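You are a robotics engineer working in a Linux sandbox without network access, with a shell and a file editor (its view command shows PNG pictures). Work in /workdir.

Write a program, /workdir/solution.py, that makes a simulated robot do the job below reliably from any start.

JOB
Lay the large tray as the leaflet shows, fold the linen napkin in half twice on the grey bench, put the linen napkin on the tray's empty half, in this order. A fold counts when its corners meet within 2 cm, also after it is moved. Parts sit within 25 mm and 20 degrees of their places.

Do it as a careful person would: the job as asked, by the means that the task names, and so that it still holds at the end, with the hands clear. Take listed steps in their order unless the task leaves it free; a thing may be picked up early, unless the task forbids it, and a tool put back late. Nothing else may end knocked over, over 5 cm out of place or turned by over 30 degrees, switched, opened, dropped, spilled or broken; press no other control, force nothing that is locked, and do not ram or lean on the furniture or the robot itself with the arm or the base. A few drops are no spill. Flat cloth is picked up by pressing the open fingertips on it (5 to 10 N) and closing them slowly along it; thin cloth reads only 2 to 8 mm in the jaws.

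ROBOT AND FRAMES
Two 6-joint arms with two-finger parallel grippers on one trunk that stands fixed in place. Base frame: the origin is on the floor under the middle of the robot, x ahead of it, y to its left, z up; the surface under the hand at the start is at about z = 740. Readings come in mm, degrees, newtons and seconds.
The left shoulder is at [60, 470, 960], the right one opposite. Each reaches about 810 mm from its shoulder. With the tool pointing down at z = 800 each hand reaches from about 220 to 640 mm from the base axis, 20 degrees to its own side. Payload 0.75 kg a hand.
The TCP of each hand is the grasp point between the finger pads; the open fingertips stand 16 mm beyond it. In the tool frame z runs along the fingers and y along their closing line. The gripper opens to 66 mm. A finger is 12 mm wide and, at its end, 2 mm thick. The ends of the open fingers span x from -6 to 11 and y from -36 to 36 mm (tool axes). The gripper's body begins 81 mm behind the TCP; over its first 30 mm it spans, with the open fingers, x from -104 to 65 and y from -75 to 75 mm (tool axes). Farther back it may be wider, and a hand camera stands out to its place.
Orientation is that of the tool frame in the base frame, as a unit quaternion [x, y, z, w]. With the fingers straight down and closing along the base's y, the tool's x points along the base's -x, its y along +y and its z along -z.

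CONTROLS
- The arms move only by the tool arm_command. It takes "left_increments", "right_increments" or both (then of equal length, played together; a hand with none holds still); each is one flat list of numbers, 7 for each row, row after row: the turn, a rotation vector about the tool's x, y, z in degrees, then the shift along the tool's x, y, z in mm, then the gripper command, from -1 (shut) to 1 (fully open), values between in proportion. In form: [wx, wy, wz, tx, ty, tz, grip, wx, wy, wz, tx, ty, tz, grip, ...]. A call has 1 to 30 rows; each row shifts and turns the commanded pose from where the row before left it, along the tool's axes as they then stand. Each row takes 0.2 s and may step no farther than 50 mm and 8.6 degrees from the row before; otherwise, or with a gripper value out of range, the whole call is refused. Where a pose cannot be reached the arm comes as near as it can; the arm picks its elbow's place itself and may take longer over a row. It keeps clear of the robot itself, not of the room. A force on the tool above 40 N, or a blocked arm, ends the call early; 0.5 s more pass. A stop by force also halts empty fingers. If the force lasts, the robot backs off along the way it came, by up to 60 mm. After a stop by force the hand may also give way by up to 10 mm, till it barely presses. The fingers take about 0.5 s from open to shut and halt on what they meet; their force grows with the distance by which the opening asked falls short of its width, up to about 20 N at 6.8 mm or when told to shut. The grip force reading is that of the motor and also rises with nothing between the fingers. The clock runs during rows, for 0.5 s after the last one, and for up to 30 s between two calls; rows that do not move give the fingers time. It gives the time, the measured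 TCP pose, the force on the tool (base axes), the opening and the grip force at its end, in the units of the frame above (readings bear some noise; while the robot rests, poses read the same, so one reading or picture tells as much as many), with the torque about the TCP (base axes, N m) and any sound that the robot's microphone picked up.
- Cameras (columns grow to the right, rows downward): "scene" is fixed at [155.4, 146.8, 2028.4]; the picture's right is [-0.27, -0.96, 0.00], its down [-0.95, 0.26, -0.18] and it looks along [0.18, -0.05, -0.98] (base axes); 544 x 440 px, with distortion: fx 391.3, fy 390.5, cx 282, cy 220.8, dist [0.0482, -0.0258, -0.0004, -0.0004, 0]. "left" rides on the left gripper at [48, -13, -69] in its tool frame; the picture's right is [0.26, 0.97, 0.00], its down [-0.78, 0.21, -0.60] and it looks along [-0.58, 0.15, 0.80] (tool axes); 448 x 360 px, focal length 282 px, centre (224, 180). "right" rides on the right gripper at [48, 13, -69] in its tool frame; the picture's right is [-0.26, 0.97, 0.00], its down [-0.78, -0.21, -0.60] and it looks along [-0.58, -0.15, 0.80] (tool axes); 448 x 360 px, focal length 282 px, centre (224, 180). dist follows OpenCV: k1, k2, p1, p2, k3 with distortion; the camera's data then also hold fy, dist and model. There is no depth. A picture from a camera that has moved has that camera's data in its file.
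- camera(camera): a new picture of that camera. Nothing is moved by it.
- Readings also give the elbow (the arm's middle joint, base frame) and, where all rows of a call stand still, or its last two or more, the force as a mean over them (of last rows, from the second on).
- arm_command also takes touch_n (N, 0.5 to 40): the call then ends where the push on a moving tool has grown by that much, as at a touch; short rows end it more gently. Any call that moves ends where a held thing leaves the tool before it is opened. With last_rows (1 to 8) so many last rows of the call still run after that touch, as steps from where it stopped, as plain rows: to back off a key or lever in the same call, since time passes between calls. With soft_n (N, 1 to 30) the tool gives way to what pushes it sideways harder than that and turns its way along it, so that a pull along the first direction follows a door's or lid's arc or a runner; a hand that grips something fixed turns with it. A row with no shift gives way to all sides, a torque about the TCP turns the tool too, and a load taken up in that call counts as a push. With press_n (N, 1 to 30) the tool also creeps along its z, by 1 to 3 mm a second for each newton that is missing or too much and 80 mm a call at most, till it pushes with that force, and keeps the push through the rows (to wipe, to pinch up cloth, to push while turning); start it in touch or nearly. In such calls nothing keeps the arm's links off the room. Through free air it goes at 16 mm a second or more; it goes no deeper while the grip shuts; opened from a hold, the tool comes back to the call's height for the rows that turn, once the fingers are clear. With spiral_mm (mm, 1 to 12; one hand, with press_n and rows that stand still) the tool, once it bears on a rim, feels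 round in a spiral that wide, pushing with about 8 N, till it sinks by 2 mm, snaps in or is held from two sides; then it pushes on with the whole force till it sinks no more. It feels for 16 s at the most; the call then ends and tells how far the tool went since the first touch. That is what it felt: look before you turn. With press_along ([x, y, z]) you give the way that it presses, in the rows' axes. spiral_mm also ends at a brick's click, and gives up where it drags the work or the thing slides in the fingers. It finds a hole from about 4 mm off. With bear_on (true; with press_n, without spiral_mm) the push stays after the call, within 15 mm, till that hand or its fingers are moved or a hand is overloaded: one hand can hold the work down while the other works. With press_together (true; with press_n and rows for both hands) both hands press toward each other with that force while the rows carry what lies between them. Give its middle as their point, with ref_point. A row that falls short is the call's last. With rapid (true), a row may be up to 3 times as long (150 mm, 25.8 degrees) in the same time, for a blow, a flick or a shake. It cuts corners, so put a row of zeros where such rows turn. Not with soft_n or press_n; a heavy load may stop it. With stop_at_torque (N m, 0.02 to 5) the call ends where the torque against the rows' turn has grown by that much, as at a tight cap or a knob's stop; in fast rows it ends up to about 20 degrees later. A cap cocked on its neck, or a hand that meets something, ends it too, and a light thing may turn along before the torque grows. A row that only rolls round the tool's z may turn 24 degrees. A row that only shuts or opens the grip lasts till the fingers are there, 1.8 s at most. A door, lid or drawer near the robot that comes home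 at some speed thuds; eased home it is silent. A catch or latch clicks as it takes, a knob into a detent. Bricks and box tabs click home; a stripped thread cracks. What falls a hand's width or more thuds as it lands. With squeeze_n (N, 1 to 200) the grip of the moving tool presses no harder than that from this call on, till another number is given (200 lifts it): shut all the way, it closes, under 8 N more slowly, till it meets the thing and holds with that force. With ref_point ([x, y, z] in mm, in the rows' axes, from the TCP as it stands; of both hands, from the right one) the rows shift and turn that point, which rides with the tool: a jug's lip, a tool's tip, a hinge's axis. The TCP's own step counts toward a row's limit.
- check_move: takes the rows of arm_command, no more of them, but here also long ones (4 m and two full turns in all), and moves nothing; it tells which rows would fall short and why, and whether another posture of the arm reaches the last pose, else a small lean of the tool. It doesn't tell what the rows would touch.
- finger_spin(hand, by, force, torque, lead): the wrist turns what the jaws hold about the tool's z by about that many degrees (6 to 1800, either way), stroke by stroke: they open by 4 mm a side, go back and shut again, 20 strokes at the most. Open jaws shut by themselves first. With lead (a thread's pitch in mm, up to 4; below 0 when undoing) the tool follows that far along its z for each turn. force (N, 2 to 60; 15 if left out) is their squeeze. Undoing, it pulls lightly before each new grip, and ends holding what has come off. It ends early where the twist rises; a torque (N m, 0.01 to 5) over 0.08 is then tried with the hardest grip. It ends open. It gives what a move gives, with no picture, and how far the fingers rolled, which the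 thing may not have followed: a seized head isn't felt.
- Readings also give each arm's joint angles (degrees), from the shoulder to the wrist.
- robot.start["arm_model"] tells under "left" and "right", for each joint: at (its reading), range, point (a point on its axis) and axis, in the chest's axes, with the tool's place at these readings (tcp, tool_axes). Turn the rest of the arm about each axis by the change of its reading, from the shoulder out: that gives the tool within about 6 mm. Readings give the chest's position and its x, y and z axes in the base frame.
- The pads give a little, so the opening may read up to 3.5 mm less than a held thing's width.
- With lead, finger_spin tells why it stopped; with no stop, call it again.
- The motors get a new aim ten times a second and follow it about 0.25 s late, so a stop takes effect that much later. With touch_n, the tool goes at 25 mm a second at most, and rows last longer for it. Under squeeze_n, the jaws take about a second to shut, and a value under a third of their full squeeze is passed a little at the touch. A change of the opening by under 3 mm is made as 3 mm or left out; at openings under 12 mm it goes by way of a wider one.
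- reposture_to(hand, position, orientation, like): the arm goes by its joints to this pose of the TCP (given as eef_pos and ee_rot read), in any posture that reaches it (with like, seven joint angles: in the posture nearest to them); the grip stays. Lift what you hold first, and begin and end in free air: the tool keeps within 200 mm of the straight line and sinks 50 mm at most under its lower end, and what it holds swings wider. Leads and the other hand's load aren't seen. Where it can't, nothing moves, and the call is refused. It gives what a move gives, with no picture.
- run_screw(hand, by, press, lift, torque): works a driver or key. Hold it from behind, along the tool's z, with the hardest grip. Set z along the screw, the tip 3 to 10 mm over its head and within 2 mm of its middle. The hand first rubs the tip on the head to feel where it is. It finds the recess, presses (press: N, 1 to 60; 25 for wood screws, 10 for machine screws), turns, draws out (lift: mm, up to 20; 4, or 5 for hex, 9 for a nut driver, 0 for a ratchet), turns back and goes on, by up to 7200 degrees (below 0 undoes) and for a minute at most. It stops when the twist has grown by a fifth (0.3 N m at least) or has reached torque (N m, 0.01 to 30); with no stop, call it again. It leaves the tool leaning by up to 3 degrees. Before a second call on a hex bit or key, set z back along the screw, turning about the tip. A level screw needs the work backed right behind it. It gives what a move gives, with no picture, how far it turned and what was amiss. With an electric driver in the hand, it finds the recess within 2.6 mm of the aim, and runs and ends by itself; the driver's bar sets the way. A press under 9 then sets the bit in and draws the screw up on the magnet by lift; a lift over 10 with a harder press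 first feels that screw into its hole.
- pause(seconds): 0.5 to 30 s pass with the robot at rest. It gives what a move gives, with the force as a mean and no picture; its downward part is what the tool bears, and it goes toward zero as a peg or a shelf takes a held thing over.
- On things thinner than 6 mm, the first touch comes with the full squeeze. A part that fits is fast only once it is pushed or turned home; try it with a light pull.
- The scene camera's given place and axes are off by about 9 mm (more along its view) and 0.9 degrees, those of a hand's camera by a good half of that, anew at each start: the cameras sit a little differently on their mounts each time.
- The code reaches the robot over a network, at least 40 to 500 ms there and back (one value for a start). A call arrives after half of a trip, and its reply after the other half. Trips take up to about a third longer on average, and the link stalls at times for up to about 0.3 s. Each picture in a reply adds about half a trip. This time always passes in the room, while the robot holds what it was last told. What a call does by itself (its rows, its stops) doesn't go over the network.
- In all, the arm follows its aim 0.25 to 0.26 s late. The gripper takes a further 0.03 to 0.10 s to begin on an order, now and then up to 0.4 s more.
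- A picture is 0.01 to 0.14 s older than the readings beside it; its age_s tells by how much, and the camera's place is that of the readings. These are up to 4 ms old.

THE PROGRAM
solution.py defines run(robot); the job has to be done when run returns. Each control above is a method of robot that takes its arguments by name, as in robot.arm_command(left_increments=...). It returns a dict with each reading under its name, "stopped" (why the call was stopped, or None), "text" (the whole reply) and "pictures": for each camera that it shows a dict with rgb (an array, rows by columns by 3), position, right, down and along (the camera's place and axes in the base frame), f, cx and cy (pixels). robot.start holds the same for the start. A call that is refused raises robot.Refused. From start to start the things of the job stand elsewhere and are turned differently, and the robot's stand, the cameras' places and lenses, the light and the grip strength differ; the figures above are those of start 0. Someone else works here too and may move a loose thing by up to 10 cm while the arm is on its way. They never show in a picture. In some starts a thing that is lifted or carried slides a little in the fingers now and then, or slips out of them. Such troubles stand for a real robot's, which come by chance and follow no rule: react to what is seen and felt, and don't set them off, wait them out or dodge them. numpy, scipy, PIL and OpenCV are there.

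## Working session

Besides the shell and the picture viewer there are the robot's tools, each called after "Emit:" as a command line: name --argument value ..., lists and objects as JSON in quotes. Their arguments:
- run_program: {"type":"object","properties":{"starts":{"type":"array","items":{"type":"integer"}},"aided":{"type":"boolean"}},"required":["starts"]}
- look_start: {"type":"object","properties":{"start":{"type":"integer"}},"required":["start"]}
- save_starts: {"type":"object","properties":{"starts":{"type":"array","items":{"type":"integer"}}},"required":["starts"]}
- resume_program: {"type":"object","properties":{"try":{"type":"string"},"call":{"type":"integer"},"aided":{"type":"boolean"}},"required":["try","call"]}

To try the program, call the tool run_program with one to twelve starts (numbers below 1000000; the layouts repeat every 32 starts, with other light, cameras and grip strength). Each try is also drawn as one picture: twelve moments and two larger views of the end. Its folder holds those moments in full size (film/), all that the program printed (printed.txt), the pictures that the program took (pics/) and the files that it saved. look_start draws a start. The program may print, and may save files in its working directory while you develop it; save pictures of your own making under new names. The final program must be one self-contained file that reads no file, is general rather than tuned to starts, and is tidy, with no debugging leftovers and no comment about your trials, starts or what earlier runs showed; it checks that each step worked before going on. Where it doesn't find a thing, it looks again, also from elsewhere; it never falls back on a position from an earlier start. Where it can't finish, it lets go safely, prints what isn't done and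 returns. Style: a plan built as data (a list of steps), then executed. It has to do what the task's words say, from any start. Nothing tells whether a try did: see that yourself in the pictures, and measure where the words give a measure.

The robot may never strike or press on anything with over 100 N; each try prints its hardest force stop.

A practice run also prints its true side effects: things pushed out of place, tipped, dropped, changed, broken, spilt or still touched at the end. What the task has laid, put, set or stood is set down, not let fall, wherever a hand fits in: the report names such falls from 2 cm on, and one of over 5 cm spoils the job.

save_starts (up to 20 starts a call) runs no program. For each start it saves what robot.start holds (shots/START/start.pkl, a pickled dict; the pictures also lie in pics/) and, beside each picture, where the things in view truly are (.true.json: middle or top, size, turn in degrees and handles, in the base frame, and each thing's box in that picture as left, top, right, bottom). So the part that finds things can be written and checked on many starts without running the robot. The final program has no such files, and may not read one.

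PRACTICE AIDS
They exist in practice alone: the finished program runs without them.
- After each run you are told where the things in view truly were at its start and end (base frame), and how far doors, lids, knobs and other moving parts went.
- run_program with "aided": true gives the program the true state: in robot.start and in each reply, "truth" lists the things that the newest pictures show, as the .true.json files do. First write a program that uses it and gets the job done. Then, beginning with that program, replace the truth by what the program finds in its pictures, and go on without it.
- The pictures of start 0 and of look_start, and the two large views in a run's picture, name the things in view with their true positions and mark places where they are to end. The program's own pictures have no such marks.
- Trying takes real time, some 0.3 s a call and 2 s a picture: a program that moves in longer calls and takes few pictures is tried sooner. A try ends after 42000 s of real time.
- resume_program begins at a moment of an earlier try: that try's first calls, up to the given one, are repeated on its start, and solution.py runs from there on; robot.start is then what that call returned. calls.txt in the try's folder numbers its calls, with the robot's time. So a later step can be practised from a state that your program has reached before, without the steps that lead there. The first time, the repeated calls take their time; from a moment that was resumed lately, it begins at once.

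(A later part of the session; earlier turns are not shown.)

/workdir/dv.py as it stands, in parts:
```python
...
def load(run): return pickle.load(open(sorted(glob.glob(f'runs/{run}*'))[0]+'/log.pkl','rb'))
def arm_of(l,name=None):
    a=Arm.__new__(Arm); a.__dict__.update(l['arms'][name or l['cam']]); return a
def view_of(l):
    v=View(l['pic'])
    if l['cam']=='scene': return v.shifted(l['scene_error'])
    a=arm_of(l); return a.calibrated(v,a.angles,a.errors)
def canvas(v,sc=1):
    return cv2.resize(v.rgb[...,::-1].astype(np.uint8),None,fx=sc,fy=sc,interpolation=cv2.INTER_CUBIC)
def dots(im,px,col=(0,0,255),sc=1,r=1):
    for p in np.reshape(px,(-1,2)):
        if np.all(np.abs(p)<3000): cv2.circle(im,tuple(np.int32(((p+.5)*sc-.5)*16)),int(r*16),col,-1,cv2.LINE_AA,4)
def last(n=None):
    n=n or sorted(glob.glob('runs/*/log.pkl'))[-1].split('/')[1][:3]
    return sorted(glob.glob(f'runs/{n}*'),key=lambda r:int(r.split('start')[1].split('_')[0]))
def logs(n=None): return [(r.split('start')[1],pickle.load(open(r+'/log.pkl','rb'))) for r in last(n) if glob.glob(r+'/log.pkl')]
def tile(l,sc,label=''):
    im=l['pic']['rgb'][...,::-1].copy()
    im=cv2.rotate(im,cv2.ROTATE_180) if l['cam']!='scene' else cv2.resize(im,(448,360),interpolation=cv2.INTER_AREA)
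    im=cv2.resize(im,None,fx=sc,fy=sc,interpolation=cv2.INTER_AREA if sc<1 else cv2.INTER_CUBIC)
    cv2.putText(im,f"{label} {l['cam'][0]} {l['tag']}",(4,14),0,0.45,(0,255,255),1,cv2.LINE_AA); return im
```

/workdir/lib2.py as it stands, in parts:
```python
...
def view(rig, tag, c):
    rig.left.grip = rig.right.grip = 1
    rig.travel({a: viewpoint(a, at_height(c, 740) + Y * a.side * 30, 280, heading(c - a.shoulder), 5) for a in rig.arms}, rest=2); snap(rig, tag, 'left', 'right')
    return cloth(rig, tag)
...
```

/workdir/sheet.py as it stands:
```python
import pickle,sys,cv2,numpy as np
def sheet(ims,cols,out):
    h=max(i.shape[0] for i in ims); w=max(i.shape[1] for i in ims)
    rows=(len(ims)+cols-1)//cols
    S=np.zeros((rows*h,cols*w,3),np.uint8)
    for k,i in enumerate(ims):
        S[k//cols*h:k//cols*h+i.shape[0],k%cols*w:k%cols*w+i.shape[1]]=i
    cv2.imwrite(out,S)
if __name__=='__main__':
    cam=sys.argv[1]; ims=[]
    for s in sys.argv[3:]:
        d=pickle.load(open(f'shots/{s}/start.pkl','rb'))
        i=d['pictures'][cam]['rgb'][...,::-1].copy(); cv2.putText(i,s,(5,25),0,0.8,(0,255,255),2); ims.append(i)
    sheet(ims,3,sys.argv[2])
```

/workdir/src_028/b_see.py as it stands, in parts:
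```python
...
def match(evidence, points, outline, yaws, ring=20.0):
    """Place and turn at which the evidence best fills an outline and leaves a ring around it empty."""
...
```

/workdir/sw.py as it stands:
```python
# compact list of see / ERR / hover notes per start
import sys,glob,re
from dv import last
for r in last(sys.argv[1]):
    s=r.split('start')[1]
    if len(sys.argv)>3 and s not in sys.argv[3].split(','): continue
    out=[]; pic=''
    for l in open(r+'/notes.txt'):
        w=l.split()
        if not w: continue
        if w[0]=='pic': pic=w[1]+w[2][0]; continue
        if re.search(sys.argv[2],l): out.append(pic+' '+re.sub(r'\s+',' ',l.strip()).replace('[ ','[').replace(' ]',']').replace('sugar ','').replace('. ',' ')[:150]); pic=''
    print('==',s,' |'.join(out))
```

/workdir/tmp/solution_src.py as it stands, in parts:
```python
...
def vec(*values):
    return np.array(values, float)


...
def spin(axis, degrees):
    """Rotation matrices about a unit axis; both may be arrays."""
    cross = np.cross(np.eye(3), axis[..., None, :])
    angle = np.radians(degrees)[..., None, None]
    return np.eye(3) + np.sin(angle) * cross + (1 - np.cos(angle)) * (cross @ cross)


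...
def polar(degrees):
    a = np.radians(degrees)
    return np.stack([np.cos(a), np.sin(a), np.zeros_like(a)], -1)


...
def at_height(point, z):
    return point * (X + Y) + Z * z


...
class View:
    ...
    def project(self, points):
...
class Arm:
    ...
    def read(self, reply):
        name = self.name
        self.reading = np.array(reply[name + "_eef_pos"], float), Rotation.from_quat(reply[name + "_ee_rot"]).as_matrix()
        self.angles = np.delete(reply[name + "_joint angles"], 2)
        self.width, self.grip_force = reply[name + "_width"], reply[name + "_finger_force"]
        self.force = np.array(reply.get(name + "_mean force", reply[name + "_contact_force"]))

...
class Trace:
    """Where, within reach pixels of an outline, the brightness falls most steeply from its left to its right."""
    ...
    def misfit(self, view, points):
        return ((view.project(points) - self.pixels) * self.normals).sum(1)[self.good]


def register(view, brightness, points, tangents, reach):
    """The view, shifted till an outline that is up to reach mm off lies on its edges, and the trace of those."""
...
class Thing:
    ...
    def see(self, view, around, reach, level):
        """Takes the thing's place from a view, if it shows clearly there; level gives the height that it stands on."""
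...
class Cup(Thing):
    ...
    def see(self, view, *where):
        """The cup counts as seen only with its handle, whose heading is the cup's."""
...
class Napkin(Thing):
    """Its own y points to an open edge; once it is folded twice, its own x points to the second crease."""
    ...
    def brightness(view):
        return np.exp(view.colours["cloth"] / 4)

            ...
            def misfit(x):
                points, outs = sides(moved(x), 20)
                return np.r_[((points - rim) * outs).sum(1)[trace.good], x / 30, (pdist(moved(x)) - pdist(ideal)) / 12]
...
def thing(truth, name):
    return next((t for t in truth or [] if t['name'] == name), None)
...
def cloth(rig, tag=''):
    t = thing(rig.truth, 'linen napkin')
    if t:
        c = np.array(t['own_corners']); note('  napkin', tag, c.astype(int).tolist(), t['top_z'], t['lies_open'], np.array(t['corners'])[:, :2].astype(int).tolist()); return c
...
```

View /workdir/tmp/a.png

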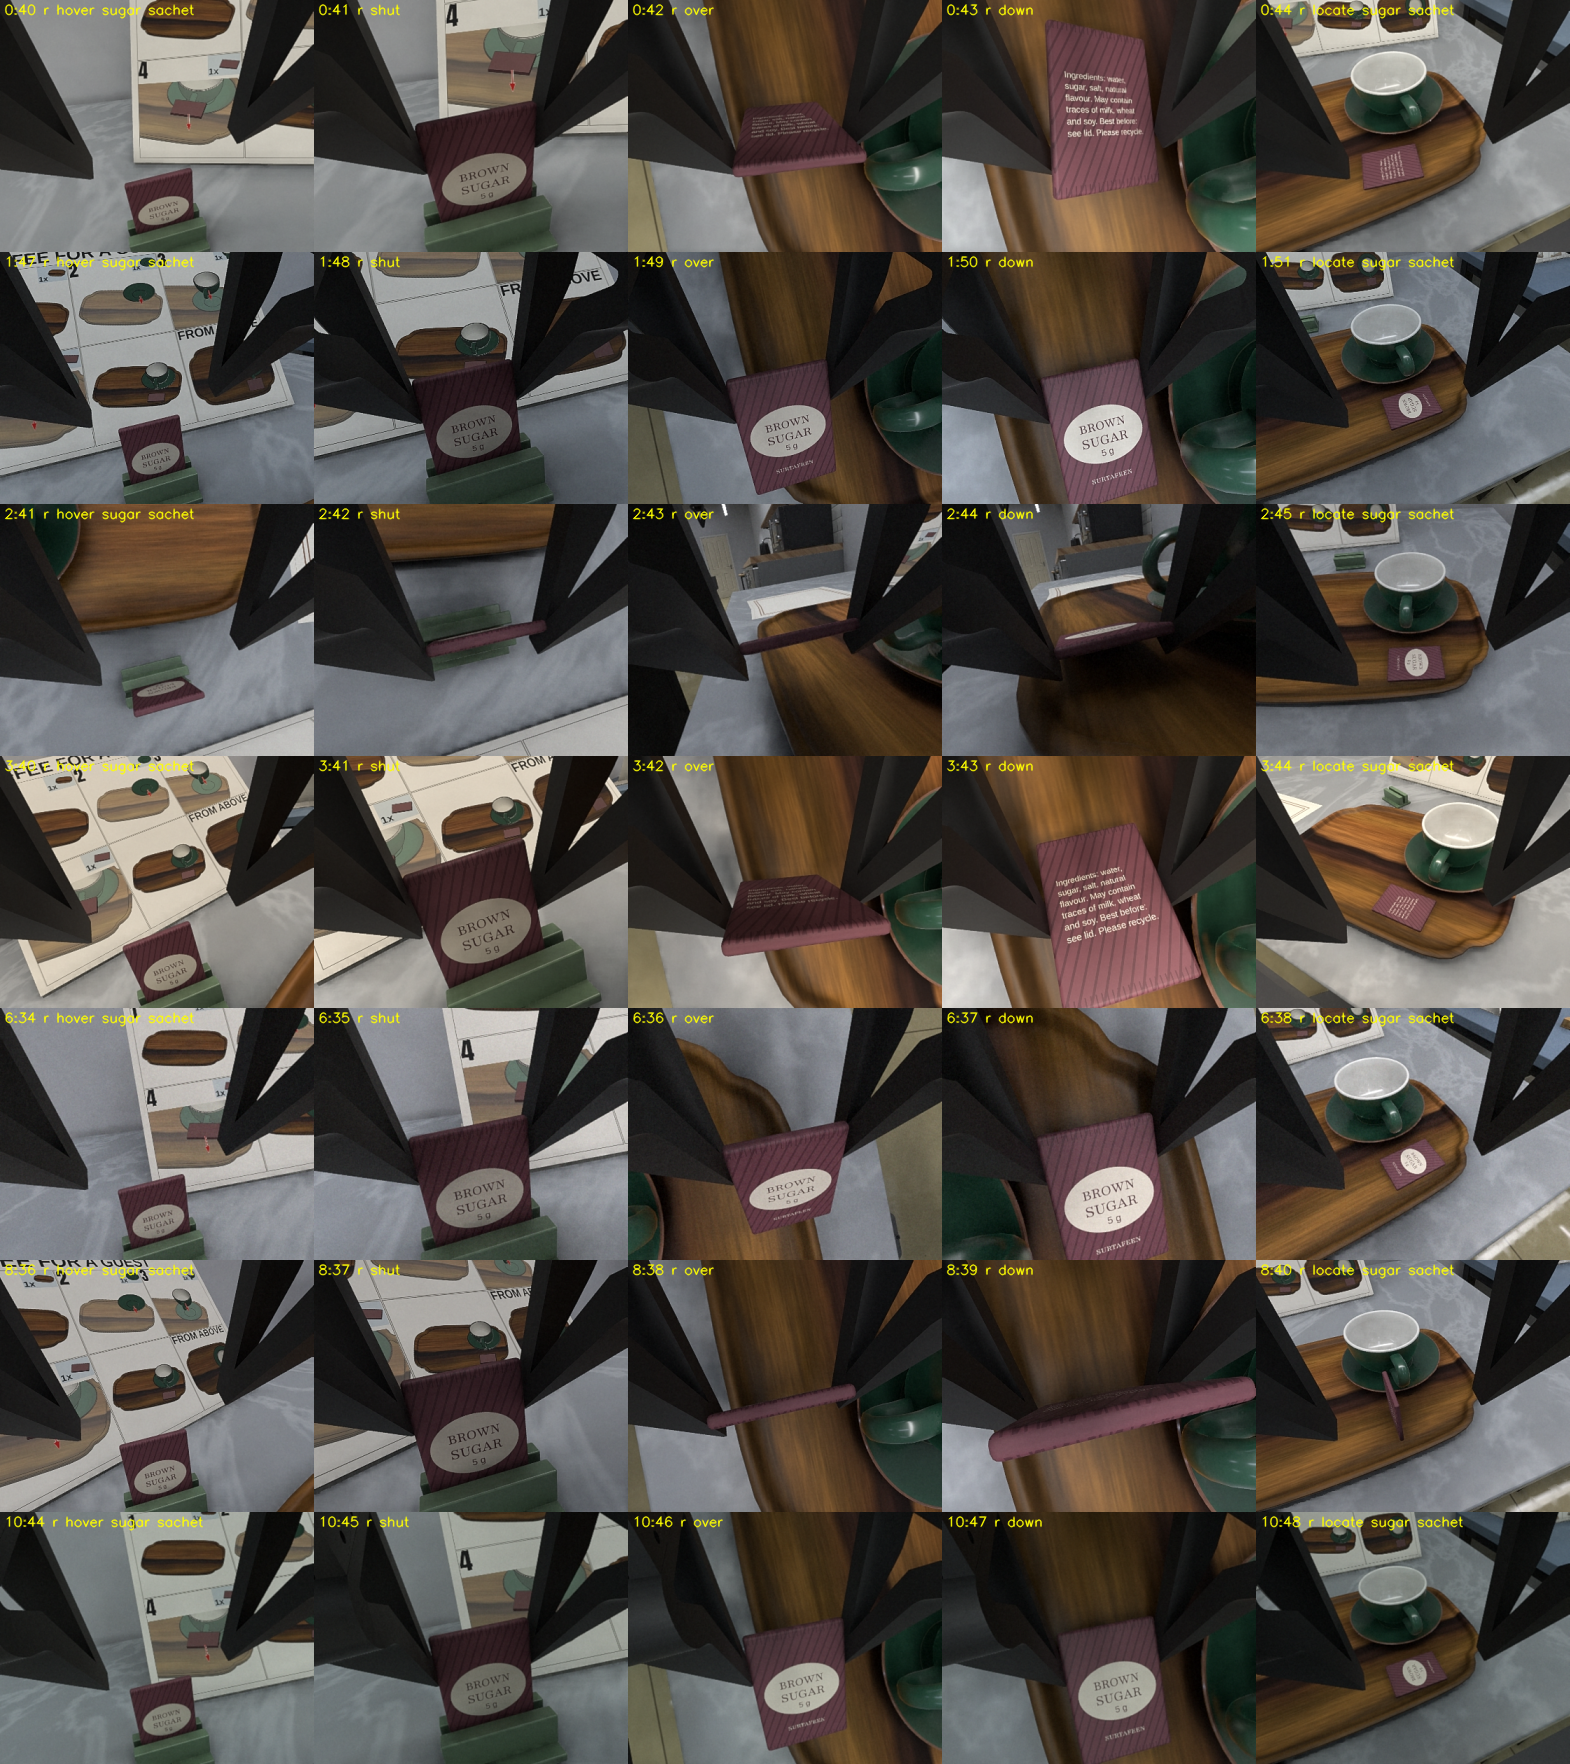

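```bash
cd /workdir && python3 - <<'E'
from dv import *
import re
for r in last('029'):
    s=r.split('start')[1]
    if s not in '0 1 2 3 6 10'.split(): continue
    lines=open(r+'/notes.txt').read().split('\n')
    k=[i for i,l in enumerate(lines) if l.startswith('RESULT fold the napkin in half ')][0]
    print('==',s)
    for l in lines[k:]:
        if l.startswith('RESULT fold the napkin in half again'): print(l); break
        if re.match(r'(  napkin (pinch|laid)|REL|plan|STOP|RESULT|as seen)',l): print(re.sub(r'\s+',' ',l).replace('[ ','[').replace('], [','][').split(' [[')[0][:60] + (' '+re.sub(r'\s+','',l.split(' [[')[1].split(']]')[0]) if ' [[' in l else re.sub(r'\s+',' ',l)[60:170]))
E
```

```text
== 0
RESULT fold the napkin in half 368.7 [3.0, 7.0, 7.0, 3.0]
plan fold [373.4 130.7 740. ] 101.97 to [380. -60. 740.] 105.0 [32. 30. 30.] [36. 30. 30.] ease 9.0
as seen [-8.9 -0.6 0. ] 39 80
as seen [3.9 0.1 0. ] 45 80
STOP 392.1 stopped in row 5 (left hand): the held thing left the tool; the commanded pose is now the measured one [('left', [356.0, 180.0, 761.0], [-0.0, 0.0, 20.0]), ('r
REL pinch l level 0.2 0.2 shift 1.3 2.2 z 2.1 F 20 w 32.3 stopped in row 5 (left hand): the held thing left the tool; the commanded pose is now the measured one
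REL pinch r level -0.1 0.1 shift 0.1 2.2 z 1.9 F 17 w 33.0 stopped in row 5 (left hand): the held thing left the tool; the commanded pose is now the measured one
 napkin pinch 492,213,741],[241,161,742],[240,167,741],[493,210,740
REL up 1.6 1.9 None
REL hang 1.6 1.9 None
REL laid 1.6 1.9 None
 napkin laid 258,-37,740],[261,-33,743],[225,-87,748],[306,-111,740
RESULT fold the napkin in half again 419.8 94
== 1
RESULT fold the napkin in half 385.9 [8.0, 8.0, 8.0, 8.0]
plan fold [412.6 -66.7 740. ] 74.45 to [410. -40. 740.] 90.0 [32. 30. 20.] [32. 30. 30.] ease 9.0
as seen [0.2 0.2 0. ] 46 70
as seen [0.6 1.3 0. ] 49 70
REL pinch l level 0.2 0.1 shift 2.5 0.6 z 2.2 F 18 w 3.8 None
REL pinch r level -0.1 -0.3 shift 0.6 1.5 z 2.4 F 19 w 5.0 None
 napkin pinch 325,20,740],[537,-39,740],[535,-44,743],[320,11,741
REL up 2.0 2.2 None
REL hang 2.0 2.1 None
REL laid 2.0 2.1 None
 napkin laid 306,23,745],[304,21,744],[309,19,740],[305,14,743
RESULT fold the napkin in half again 446.7 9
== 2
RESULT fold the napkin in half 332.0 [7.0, 8.0, 8.0, 7.0]
plan fold [364.7 128. 740. ] 103.96 to [380. 60. 740.] 75.0 [32. 30. 30.] [32. 30. 30.] ease 9.0
as seen [3.2 1.6 0. ] 50 78
as seen [-0.1 2.1 0. ] 52 78
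REL pinch l level 0.0 0.3 shift 1.9 0.5 z 1.4 F 18 w 3.6 None
REL pinch r level 0.1 -0.0 shift 2.8 2.6 z 3.4 F 18 w 3.6 None
 napkin pinch 453,219,741],[249,149,743],[243,152,741],[454,217,740
REL up 2.0 2.0 None
REL hang 1.8 2.0 None
REL laid 1.8 2.0 None
 napkin laid 312,150,740],[296,140,742],[291,146,742],[301,144,741
RESULT fold the napkin in half again 387.0 21
== 3
RESULT fold the napkin in half 386.0 [3.0, 3.0, 3.0, 3.0]
plan fold [395. 128.9 740. ] 93.74 to [380. 120. 740.] 75.0 [32. 30. 30.] [32. 30. 20.] ease 9.0
as seen [9.7 1.4 0. ] 42 78
plan fold [394.8 129.5 740. ] 93.68 to [380. 120. 740.] 75.0 [32. 30. 30.] [32. 30. 20.] ease 9.0
as seen [7.1 0.2 0. ] 46 75
as seen [-2. 1.4 0. ] 53 75
REL pinch l level 0.0 -0.6 shift 2.3 3.4 z 2.2 F 17 w 2.0 None
REL pinch r level -0.1 -0.2 shift 0.7 1.0 z 0.3 F 14 w 2.0 None
 napkin pinch 506,190,741],[278,172,741],[275,170,740],[503,188,740
REL up 2.0 2.0 None
REL hang 2.0 2.0 None
REL laid 2.0 2.0 None
 napkin laid 303,203,740],[285,199,741],[277,196,741],[295,194,741
RESULT fold the napkin in half again 456.3 24
== 6
RESULT fold the napkin in half 297.0 [4.0, 2.0, 2.0, 4.0]
plan fold [410.4 -67.6 740. ] 73.16 to [410. -40. 740.] 90.0 [32. 30. 20.] [32. 30. 30.] ease 9.0
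as seen [10.1 -3.8 0. ] 49 71
plan fold [410.2 -67.7 740. ] 73.14 to [410. -40. 740.] 90.0 [32. 30. 20.] [32. 30. 30.] ease 9.0
as seen [11. -3.2 0. ] 50 70
as seen [-0.6 2.4 0. ] 45 70
REL pinch l level -0.2 -1.1 shift 1.9 1.9 z 2.5 F 19 w 1.9 None
REL pinch r level 0.1 0.3 shift 1.2 2.4 z 1.8 F 18 w 3.3 None
 napkin pinch 319,13,740],[528,-33,740],[527,-29,740],[319,13,741
REL up 1.9 1.9 None
REL hang 1.9 1.9 None
REL laid 1.9 1.9 None
 napkin laid 303,13,740],[311,28,741],[326,43,742],[304,14,742
RESULT fold the napkin in half again 379.9 32
== 10
RESULT fold the napkin in half 369.1 [5.0, 3.0, 3.0, 5.0]
plan fold [367.1 125. 740. ] 103.08 to [380. -60. 740.] 105.0 [32. 30. 30.] [32. 30. 30.] ease 9.0
as seen [3.4 6.7 0. ] 35 79
as seen [1.6 2.4 0. ] 52 79
REL pinch l level -0.1 -0.3 shift 0.5 1.5 z 2.1 F 16 w 1.9 None
REL pinch r level -0.1 -0.3 shift 1.7 3.0 z 3.4 F 17 w 2.2 None
 napkin pinch 456,212,740],[251,162,743],[247,159,743],[466,203,740
REL up 1.9 2.2 None
REL hang 1.9 2.2 None
REL laid 1.9 2.2 None
 napkin laid 270,-23,741],[262,-29,744],[259,-33,744],[268,-36,741
RESULT fold the napkin in half again 425.2 15
```

```bash
cd /workdir && python3 - <<'E'
from dv import *
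ims=[]
for s,L in logs('029'):
    idx=[i for i,l in enumerate(L) if l['tag'].startswith('hang')]
    if len(idx)<2: continue
    i=idx[1]
    for k in (i-2,i-1,i,i+1,i+2): ims.append(tile(L[k],0.7,f'{s}:{k}'))
sheet(ims,5,'tmp/a.png')
E
```

```text
(no output)
```

View /workdir/tmp/a.png

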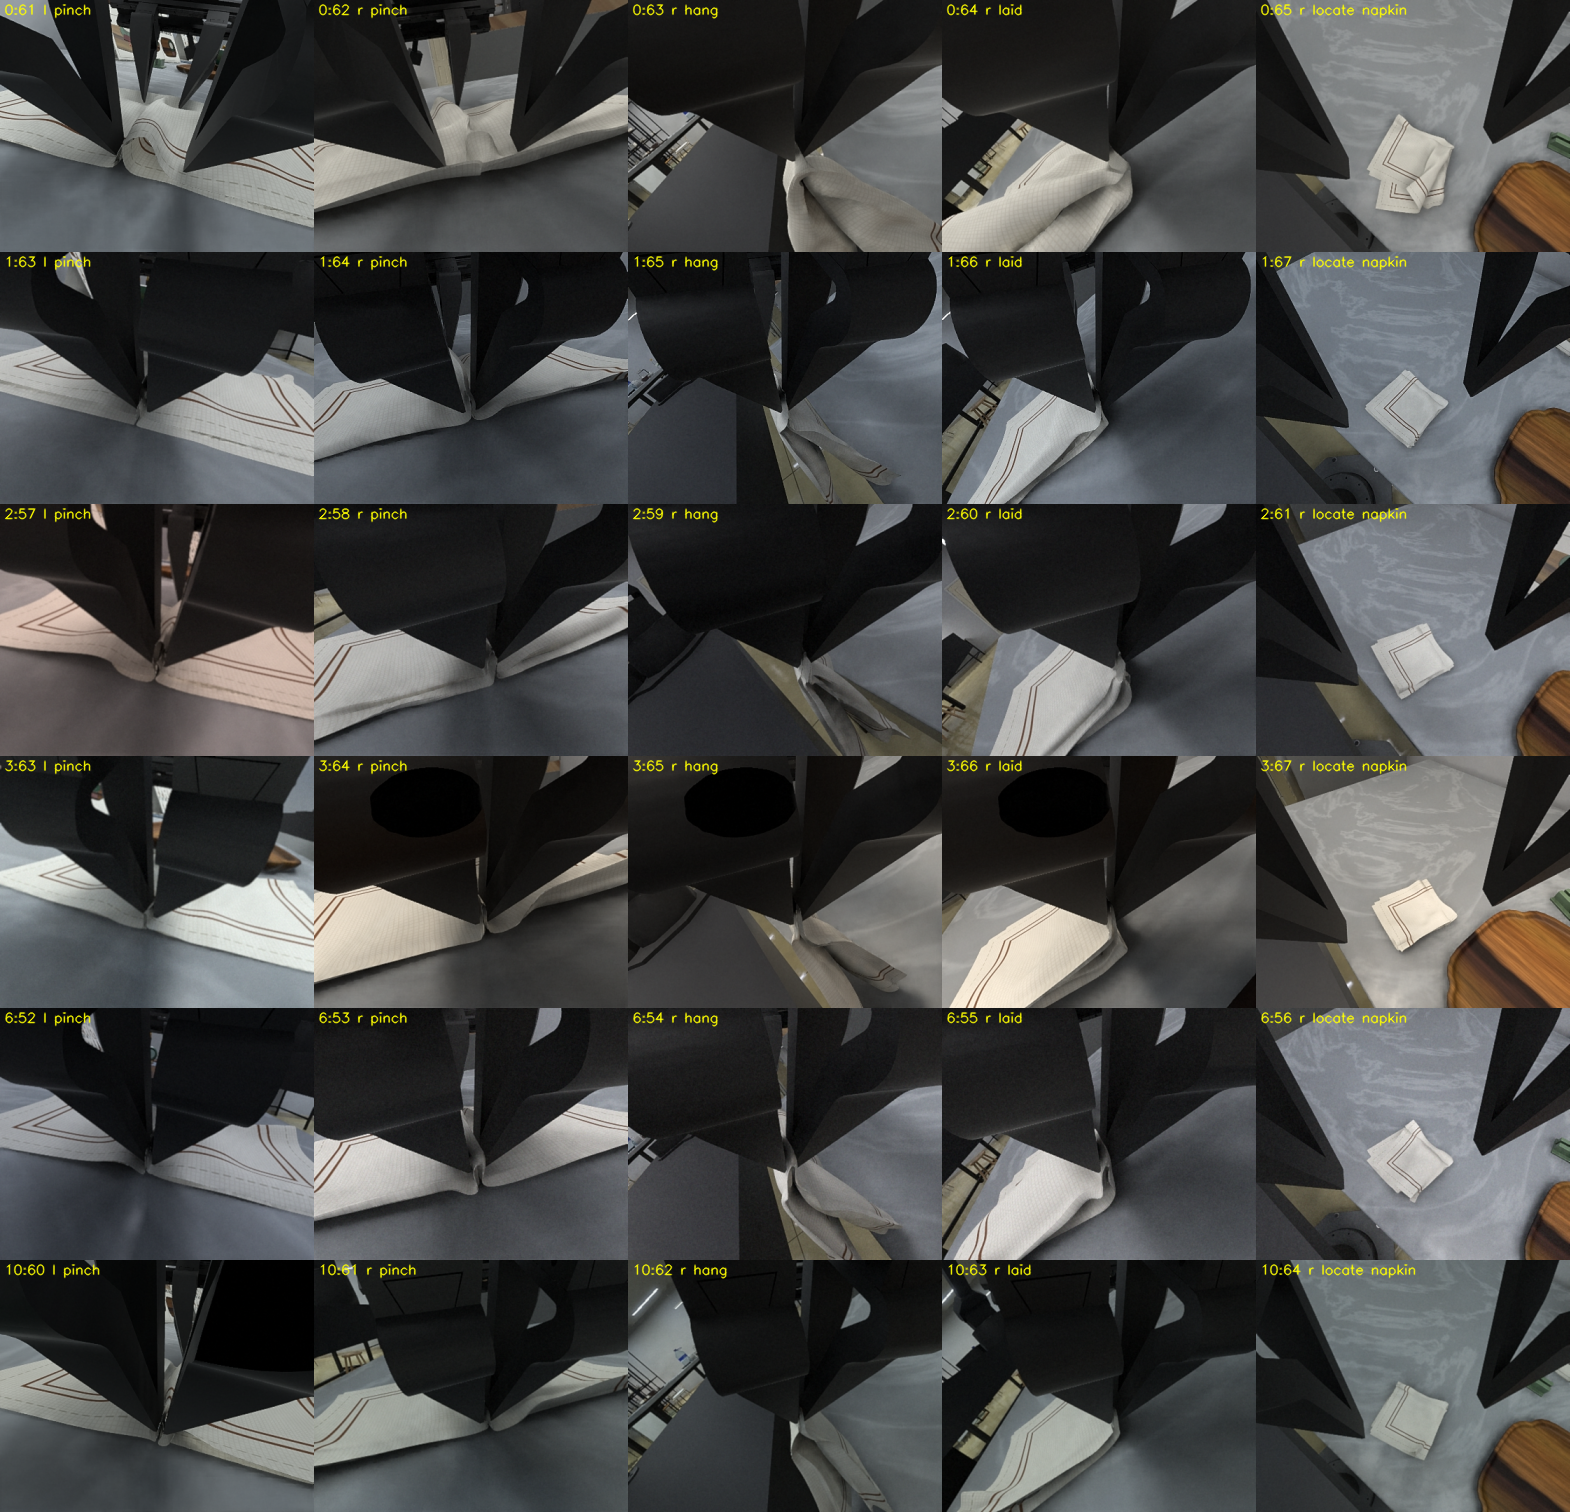

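```bash
cd /workdir && cat > t21.py <<'E'
from dv import *
ims=[]
for s,L in logs(sys.argv[1]):
    if s not in sys.argv[2].split(','): continue
    idx=[i for i,l in enumerate(L) if l['tag'].startswith('pinch')]
    if len(idx)<4: continue
    i=idx[2]
    j=max(k for k in range(i) if L[k]['tag'].startswith('locate nap'))
    n=Napkin(); n.folds=1
    c=A(thing(L[j]['truth'],'linen napkin')['corners']); n.centre=at_height(c.mean(0),740)
    n.see(view_of(L[j]),n.centre,60,lambda p:740.)
    for k in (j,i-2,i-1):
        v=view_of(L[k]); im=canvas(v,1.15)
        dots(im,v.project(n.rim),(0,0,255),1.15,1.2)
        sh,tr=register(v,n.brightness(v),n.rim,n.tangents,10)
        dots(im,sh.project(n.rim)[tr.good],(0,255,0),1.15,1.2)
        im=cv2.rotate(im,cv2.ROTATE_180); cv2.putText(im,f'{s}:{k} {L[k]["cam"]}',(4,14),0,0.5,(0,255,255),1); ims.append(im)
sheet(ims,3,'tmp/a.png')
E
python3 t21.py 029 0,3,6,10
```

```text
(no output)
```

View /workdir/tmp/a.png

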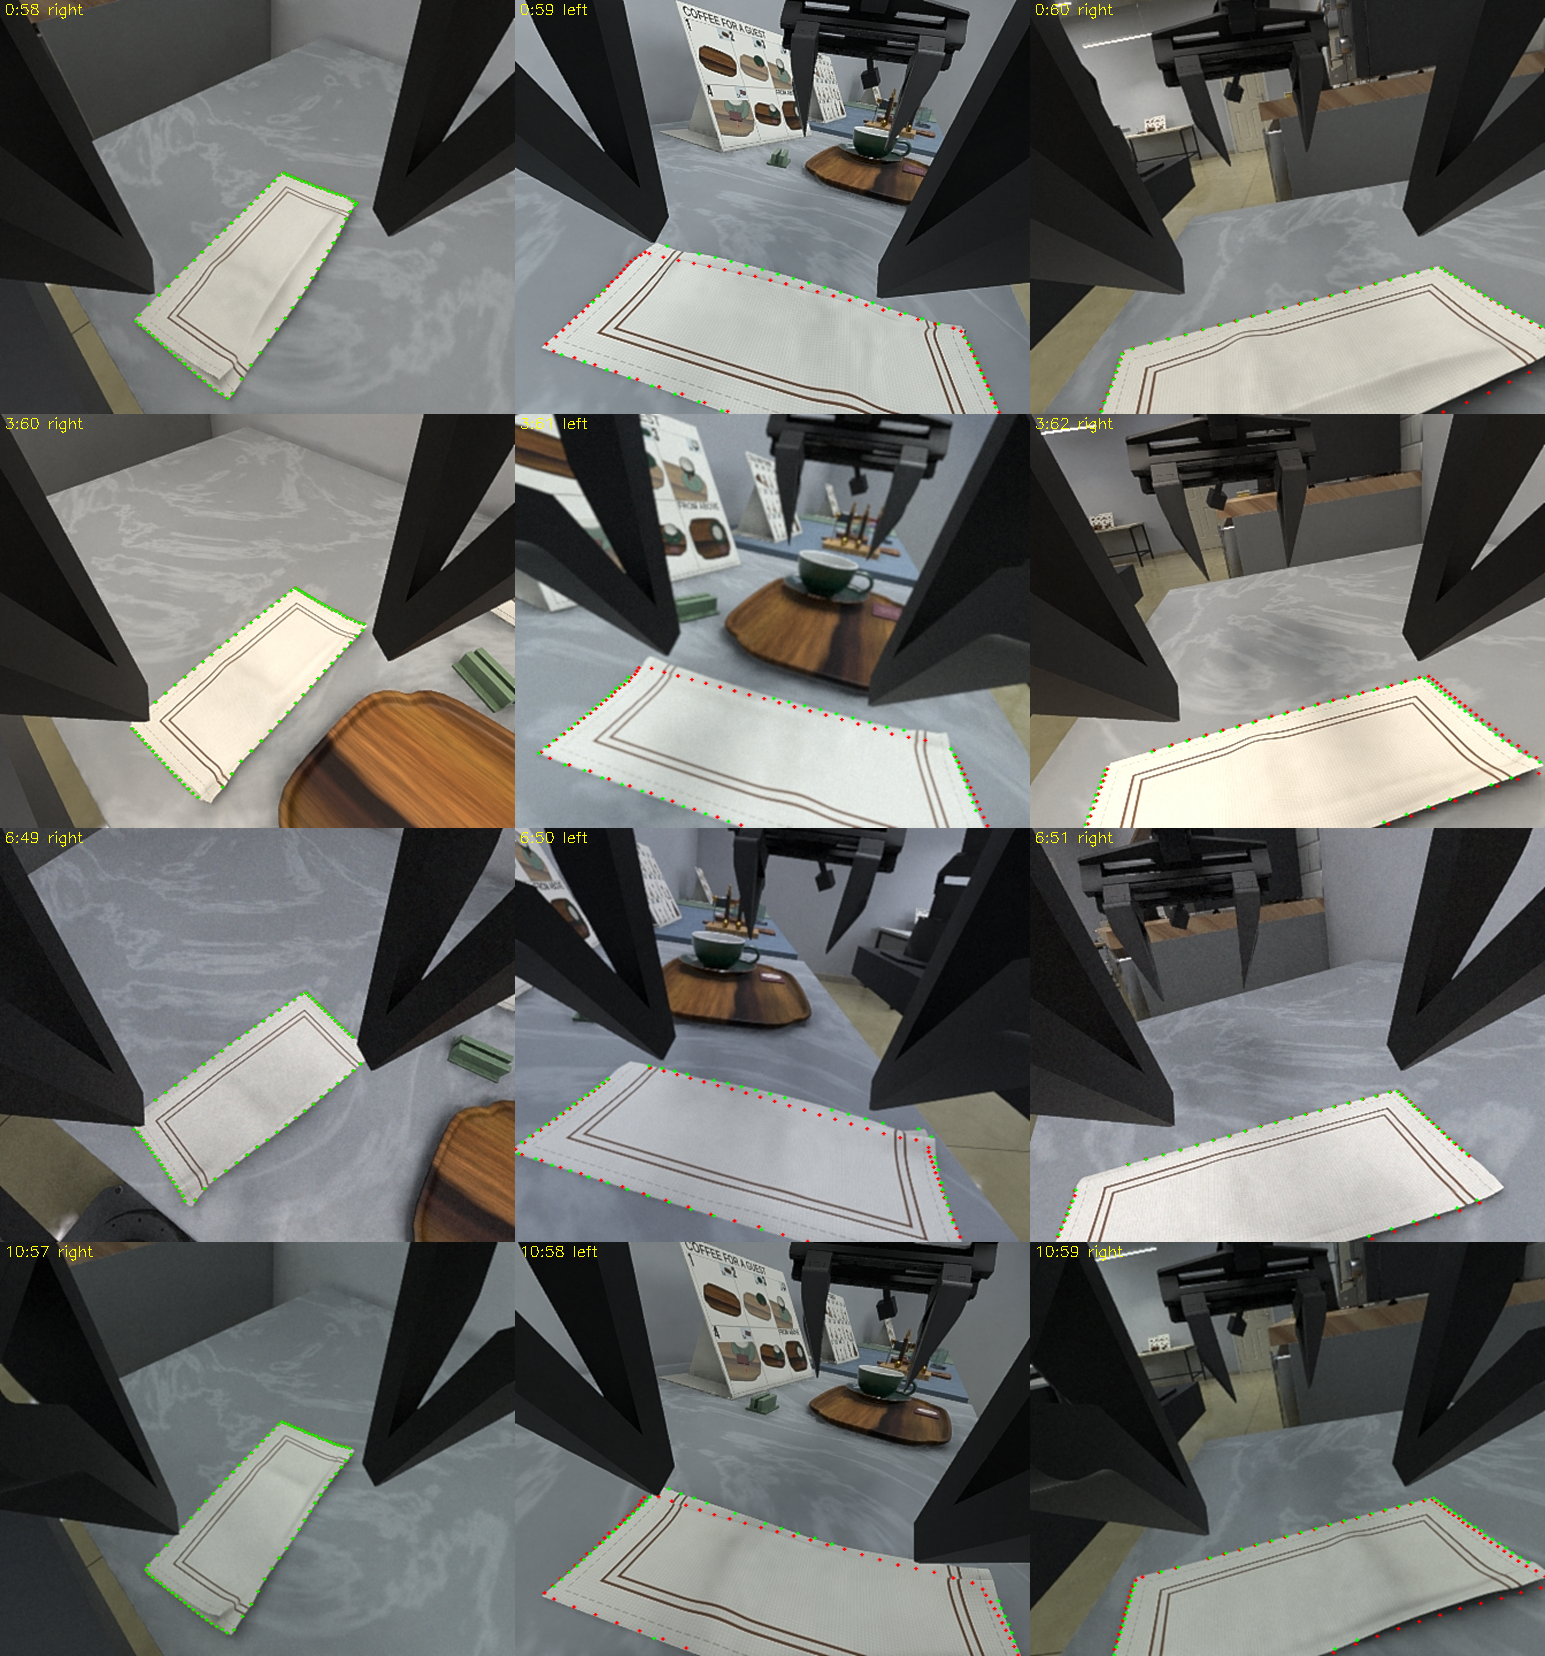

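```bash
cd /workdir && python3 - <<'E'
from dv import *
C=pickle.load(open('runs/029_start0/calls.pkl','rb'))
k=[i for i,c in enumerate(C) if c['reply']['stopped'] and 'left the tool' in c['reply']['stopped']][0]
for c in C[k-3:k+3]:
    r=c['reply']; print(r['time_s'],c['options'],r['stopped'])
    for n in ('left','right'):
        a=c['arms'][n]; print('   ',n,a['reading'][0],a['aim'][0]-a['reading'][0],a['force'],a['width'],a['grip'],a['push'])
print([c['reply']['stopped'] for c in C if c['reply']['stopped']][0])
print(list(C[k]['reply'].keys()))
E
cat > t22.py <<'E'
from dv import *
def as_seen(n,view,point,keep,dof):
    rim,tan=n.rim[keep],n.tangents[keep]
    x=np.zeros(4); sp=vec(20,20,2,dof)
    def moved(x): return (rim-point)@spin(Z,x[2]).T+point+vec(x[0],x[1],x[3])
    for mm in (10,6,3):
        tr=Trace(view,n.brightness(view),moved(x),tan,max(3,mm*view.lens[0,0]/np.linalg.norm(point-view.origin)))
        x=least_squares(lambda x:np.r_[tr.misfit(view,moved(x)),x/sp],x,loss='soft_l1',f_scale=0.4).x
    m=tr.misfit(view,moved(x))
    return x,int((abs(m)<1.2).sum()),round(float(np.median(abs(m))),2)
for s,L in logs(sys.argv[1]):
    idx=[i for i,l in enumerate(L) if l['tag'].startswith('pinch')]
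    if len(idx)<4: continue
    for f,i in ((0,idx[0]),(1,idx[2])):
        j=max(k for k in range(i) if L[k]['tag'].startswith('locate nap'))
        n=Napkin(); n.folds=f
        c=A(thing(L[j]['truth'],'linen napkin')['corners']); n.centre=at_height(c.mean(0),740); n.yaw=0 
        n.see(view_of(L[j]),n.centre,60,lambda p:740.)
        back=(n.corners[:2].mean(0)-n.rim)@polar(n.yaw+90)
        keep=back<(80 if f else 999)
        out=[]
        for k in (i-2,i-1):
            a=arm_of(L[k]); v=view_of(L[k]); side=a.side
            p=n.centre+polar(n.yaw+90)*side*(48 if f else 124)
            out.append((L[k]['cam'][0],*as_seen(n,v,p,keep,3),as_seen(n,v,p,keep,0.01)[0][:2]))
        print(s,f,*[' '.join(map(str,o)) for o in out],sep=' | ')
E
python3 t22.py 029
```

```text
386.9 {} None
    left [354.9 183.6 760. ] [-3.3  3.9 -7.8] [ 1.4 -1.8  2.8] 53.8 0.6363636363636365 0.0
    right [390.4  76.3 761. ] [ -1.9  -2.7 -10. ] [-3.4 -4.4  4.9] 53.4 0.6363636363636365 0.0
388.1 {} None
    left [356.7 182.1 757.7] [-1.7  1.2 -8.6] [-5.9  5.7 10.6] 53.8 0.6363636363636365 1.0
    right [390.2  76.  758. ] [ -1.   -3.  -13.4] [-5.8 -6.4  6.7] 53.4 0.6363636363636365 1.0
389.2 {} None
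    left [357.  181.9 757.2] [-11.6   8.7 -19.7] [ 3.1 -0.3 18.2] 53.8 0.6363636363636365 11
    right [390.8  76.5 758. ] [ -8.9 -14.6 -39.7] [-0.4 -1.9 18.7] 53.1 0.6363636363636365 11
392.1 {} stopped in row 5 (left hand): the held thing left the tool; the commanded pose is now the measured one
    left [357.8 181.9 757.8] [-10.    7.6 -17.8] [-0.4  0.2 19.8] 32.3 -1.0 11
    right [392.8  76.6 757.9] [ -8.9 -13.8 -38.1] [ 1.4  1.7 17.3] 33.0 -1.0 11
394.0 {} None
    left [364.1 179.  794.4] [-7.7  4.4 -9.4] [ 7.9 -4.2 -7.1] 1.6 -1.0 0.0
    right [397.5  80.4 797.6] [ -2.7  -7.6 -24.2] [-4.6 -3.8 -3.3] 1.9 -1.0 0.0
399.9 {} None
    left [204.6 -53.6 873.9] [-1.6 -1.3 -6. ] [-4.1  7.2  1.8] 1.6 -1.0 0.0
    right [ 232.1 -155.8  887. ] [-0.8 -4.6 -7.9] [ 5.7  7.8 -4.9] 1.9 -1.0 0.0
stopped in row 3 (left hand): the force on the tool changed by as much as was asked; the commanded pose now lies on the row's line, as far along as the tool got
['stopped', 'time_s', 'left_eef_pos', 'left_ee_rot', 'left_contact_force', 'left_mean force', 'left_torque', 'left_width', 'left_finger_force', 'left_joint angles', 'left_elbow', 'right_eef_pos', 'right_ee_rot', 'right_contact_force', 'right_mean force', 'right_torque', 'right_width', 'right_finger_force', 'right_joint angles', 'right_elbow', "left joints allow a turn about the tool's z of", "right joints allow a turn about the tool's z of", 'chest position', 'chest axes', 'stopped in row 5 (left hand)']
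0 | 0 | l [ 0.6 -0.3 -0.1 -0.1] 45 0.17 [ 0.5 -0.3] | r [-0.1  0.4 -0.1 -0.1] 39 0.3 [-0.   0.3]
0 | 1 | l [ 0.4  1.4 -0.5 -0.2] 25 0.34 [0.4 1.5] | r [ 0.5 -0.5  0.2  0.1] 42 0.22 [ 0.5 -0.3]
1 | 0 | l [-0.2 -0.7  0.1  0.1] 39 0.24 [-0.2 -0.8] | r [-0.1 -0.2  0.   0.7] 41 0.17 [-0. -0.]
1 | 1 | l [-0.1  1.4 -0.   0.8] 27 0.19 [0.1 0.8] | r [-0.3 -0.9 -0.1  0.1] 43 0.14 [-0.3 -0.8]
2 | 0 | l [ 0.2 -0.3  0.1 -0.8] 42 0.17 [-0.1  0. ] | r [-0.3  0.2 -0.   0.7] 41 0.24 [-0.7  0.6]
2 | 1 | l [-0.9 -0.2 -0.6 -1.4] 24 0.38 [-1.9  0.3] | r [ 0.3 -0.2  0.2  1.9] 42 0.18 [-0.4  2.1]
3 | 0 | l [-0.3  0.3  0.  -0.4] 39 0.19 [-0.2  0.4] | r [-1.  -0.8  0.2 -1.1] 31 0.22 [-1.5 -2.9]
3 | 1 | l [ 2.1  0.4 -0.2 -0.7] 28 0.2 [1.8 0.7] | r [-2.8  0.8 -0.1 -1.7] 41 0.18 [-3.3 -1.3]
6 | 0 | l [ 0.1  0.2 -0.1  0.6] 37 0.49 [ 0.  -0.1] | r [-0.4  0.9 -0.1 -0.6] 39 0.3 [-0.2  0.7]
6 | 1 | l [ 0.9  1.  -0.3  0.8] 34 0.28 [0.7 0.4] | r [ 0.3  0.3  0.2 -0.3] 39 0.16 [ 0.1 -0.2]
10 | 0 | l [ 0.   0.2 -0.  -0. ] 40 0.22 [-0.   0.2] | r [0.4 0.8 0.  0.5] 40 0.27 [0.1 1. ]
10 | 1 | l [-1.5  1.8 -0.7  0.2] 24 0.34 [-1.3  1.8] | r [ 2.3 -0.4  0.2  1.2] 45 0.37 [1.9 1. ]
```

```bash
cd /workdir && python3 - <<'E'
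from dv import *
import re
ims=[]
for s,L in logs('029'):
    idx=[i for i,l in enumerate(L) if l['tag'].startswith('drawn')]
    if not idx: continue
    i=idx[0]
    h=[k for k,l in enumerate(L) if l['tag']=='laid'][0]
    t=thing(L[h+1]['truth'],'linen napkin'); print(s,'strip',t['top_z'],t['lies_open'])
    tr=thing(L[-1]['truth'],'large wooden tray'); goal=A(tr['centre'][:2])+[0,83]
    for k in (i-3,i-1,i,i+1):
        t=thing(L[k]['truth'],'linen napkin'); c=A(t['own_corners']); d=np.linalg.norm(c[:,None]-c,axis=2).max()
        print('   ',L[k]['tag'][:6],round(d),t['top_z'],t['lies_open'],(A(t['centre'][:2])-goal).round(),(A(t['corners'])[:,:2]-goal).round().astype(int).tolist(),(c[:,:2]-goal).round().astype(int).tolist() if k>=i else '')
    for k in (i-3,i-1,i,i+1): ims.append(tile(L[k],0.8,f'{s}:{k}'))
sheet(ims[4:],4,'tmp/a.png')
E
python3 sw.py 029 "^(option|RESULT carry|REL drawn)" 1,2,3,6,10
```

```text
0 strip 754.0 0.47
    locate 94 778.0 0.27 [-53. 247.] [[-121, 309], [-81, 167], [20, 211], [-1, 336]] 
    pinch 89 790.0 0.23 [-41. 249.] [[-144, 241], [-62, 166], [14, 208], [3, 336]] 
    drawn 90 783.0 0.25 [-15. -26.] [[-115, 3], [-69, -92], [28, -73], [65, 37]] [[-71, 44], [-58, 48], [-115, 3], [-110, -25]]
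    locate 92 788.0 0.26 [-15. -26.] [[-68, -93], [31, -81], [64, 37], [-72, 44]] [[-72, 44], [-59, 50], [-115, 3], [-111, -26]]
1 strip 751.0 0.45
    locate 9 757.0 0.2 [-72. 289.] [[-137, 356], [-135, 238], [-18, 235], [-15, 353]] 
    pinch 10 758.0 0.17 [-56. 289.] [[-120, 351], [-112, 233], [-17, 245], [1, 350]] 
    drawn 10 771.0 0.18 [-15. -17.] [[-79, 30], [-51, -63], [57, -61], [35, 58]] [[39, 55], [35, 58], [35, 55], [29, 55]]
    locate 9 765.0 0.18 [-15. -18.] [[-80, 29], [-50, -68], [58, -61], [35, 59]] [[39, 55], [35, 59], [34, 55], [30, 53]]
2 strip 757.0 0.45
    locate 21 757.0 0.21 [-96. 299.] [[-171, 256], [-60, 235], [-24, 344], [-148, 377]] 
    pinch 21 760.0 0.18 [-85. 291.] [[-146, 235], [-65, 236], [-18, 340], [-147, 358]] 
    drawn 29 772.0 0.18 [-16. -15.] [[-93, 6], [-51, -57], [62, -45], [29, 63]] [[29, 63], [1, 66], [5, 72], [16, 67]]
    locate 26 768.0 0.19 [-16. -18.] [[-96, 1], [-44, -74], [64, -44], [3, 71]] [[26, 62], [0, 62], [3, 71], [13, 65]]
3 strip 752.0 0.45
== 1 69r option -135 left -9.14 90.0 8.0 8.0 20.0 -84.21 | option -135 right 7.48 90.0 8.0 8.0 10.0 -84.21 |71r REL drawn 2.1 None |73r RESULT carry [-5.2 -12 0.] -76.25
== 2 63r option -135 left -9.05 -90.0 8.0 8.0 20.0 -78.83 | option -135 right 5.89 90.0 8.0 8.0 10.0 -78.83 |65r REL drawn 2.2 None |67r RESULT carry [-9 -13.5 0.] -57.5
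== 3 69r option -135 left -8.37 90.0 8.0 8.0 10.0 -77.96 | option -135 right 7.17 90.0 24.0 16.0 10.0 -77.96 |71r REL drawn 2.0 None |73r RESULT carry [-9 -20.2 0.] -69.38
== 6 58r option -135 left -9.25 90.0 8.0 8.0 20.0 -82.17 | option -135 right 6.89 90.0 0.0 32.0 20.0 -82.17 |60r REL drawn 2.4 None |62r RESULT carry [3 -21 0.] -87.19
== 10 66r option -135 left -8.73 90.0 8.0 8.0 20.0 -82.07 | option -135 right 9.19 90.0 8.0 8.0 10.0 -82.07 |68r REL drawn 2.0 None |70r RESULT carry [-10.5 -27.8 0.] -58.44Traceback (most recent call last):
  File "<stdin>", line 10, in <module>
TypeError: 'NoneType' object is not subscriptable
```

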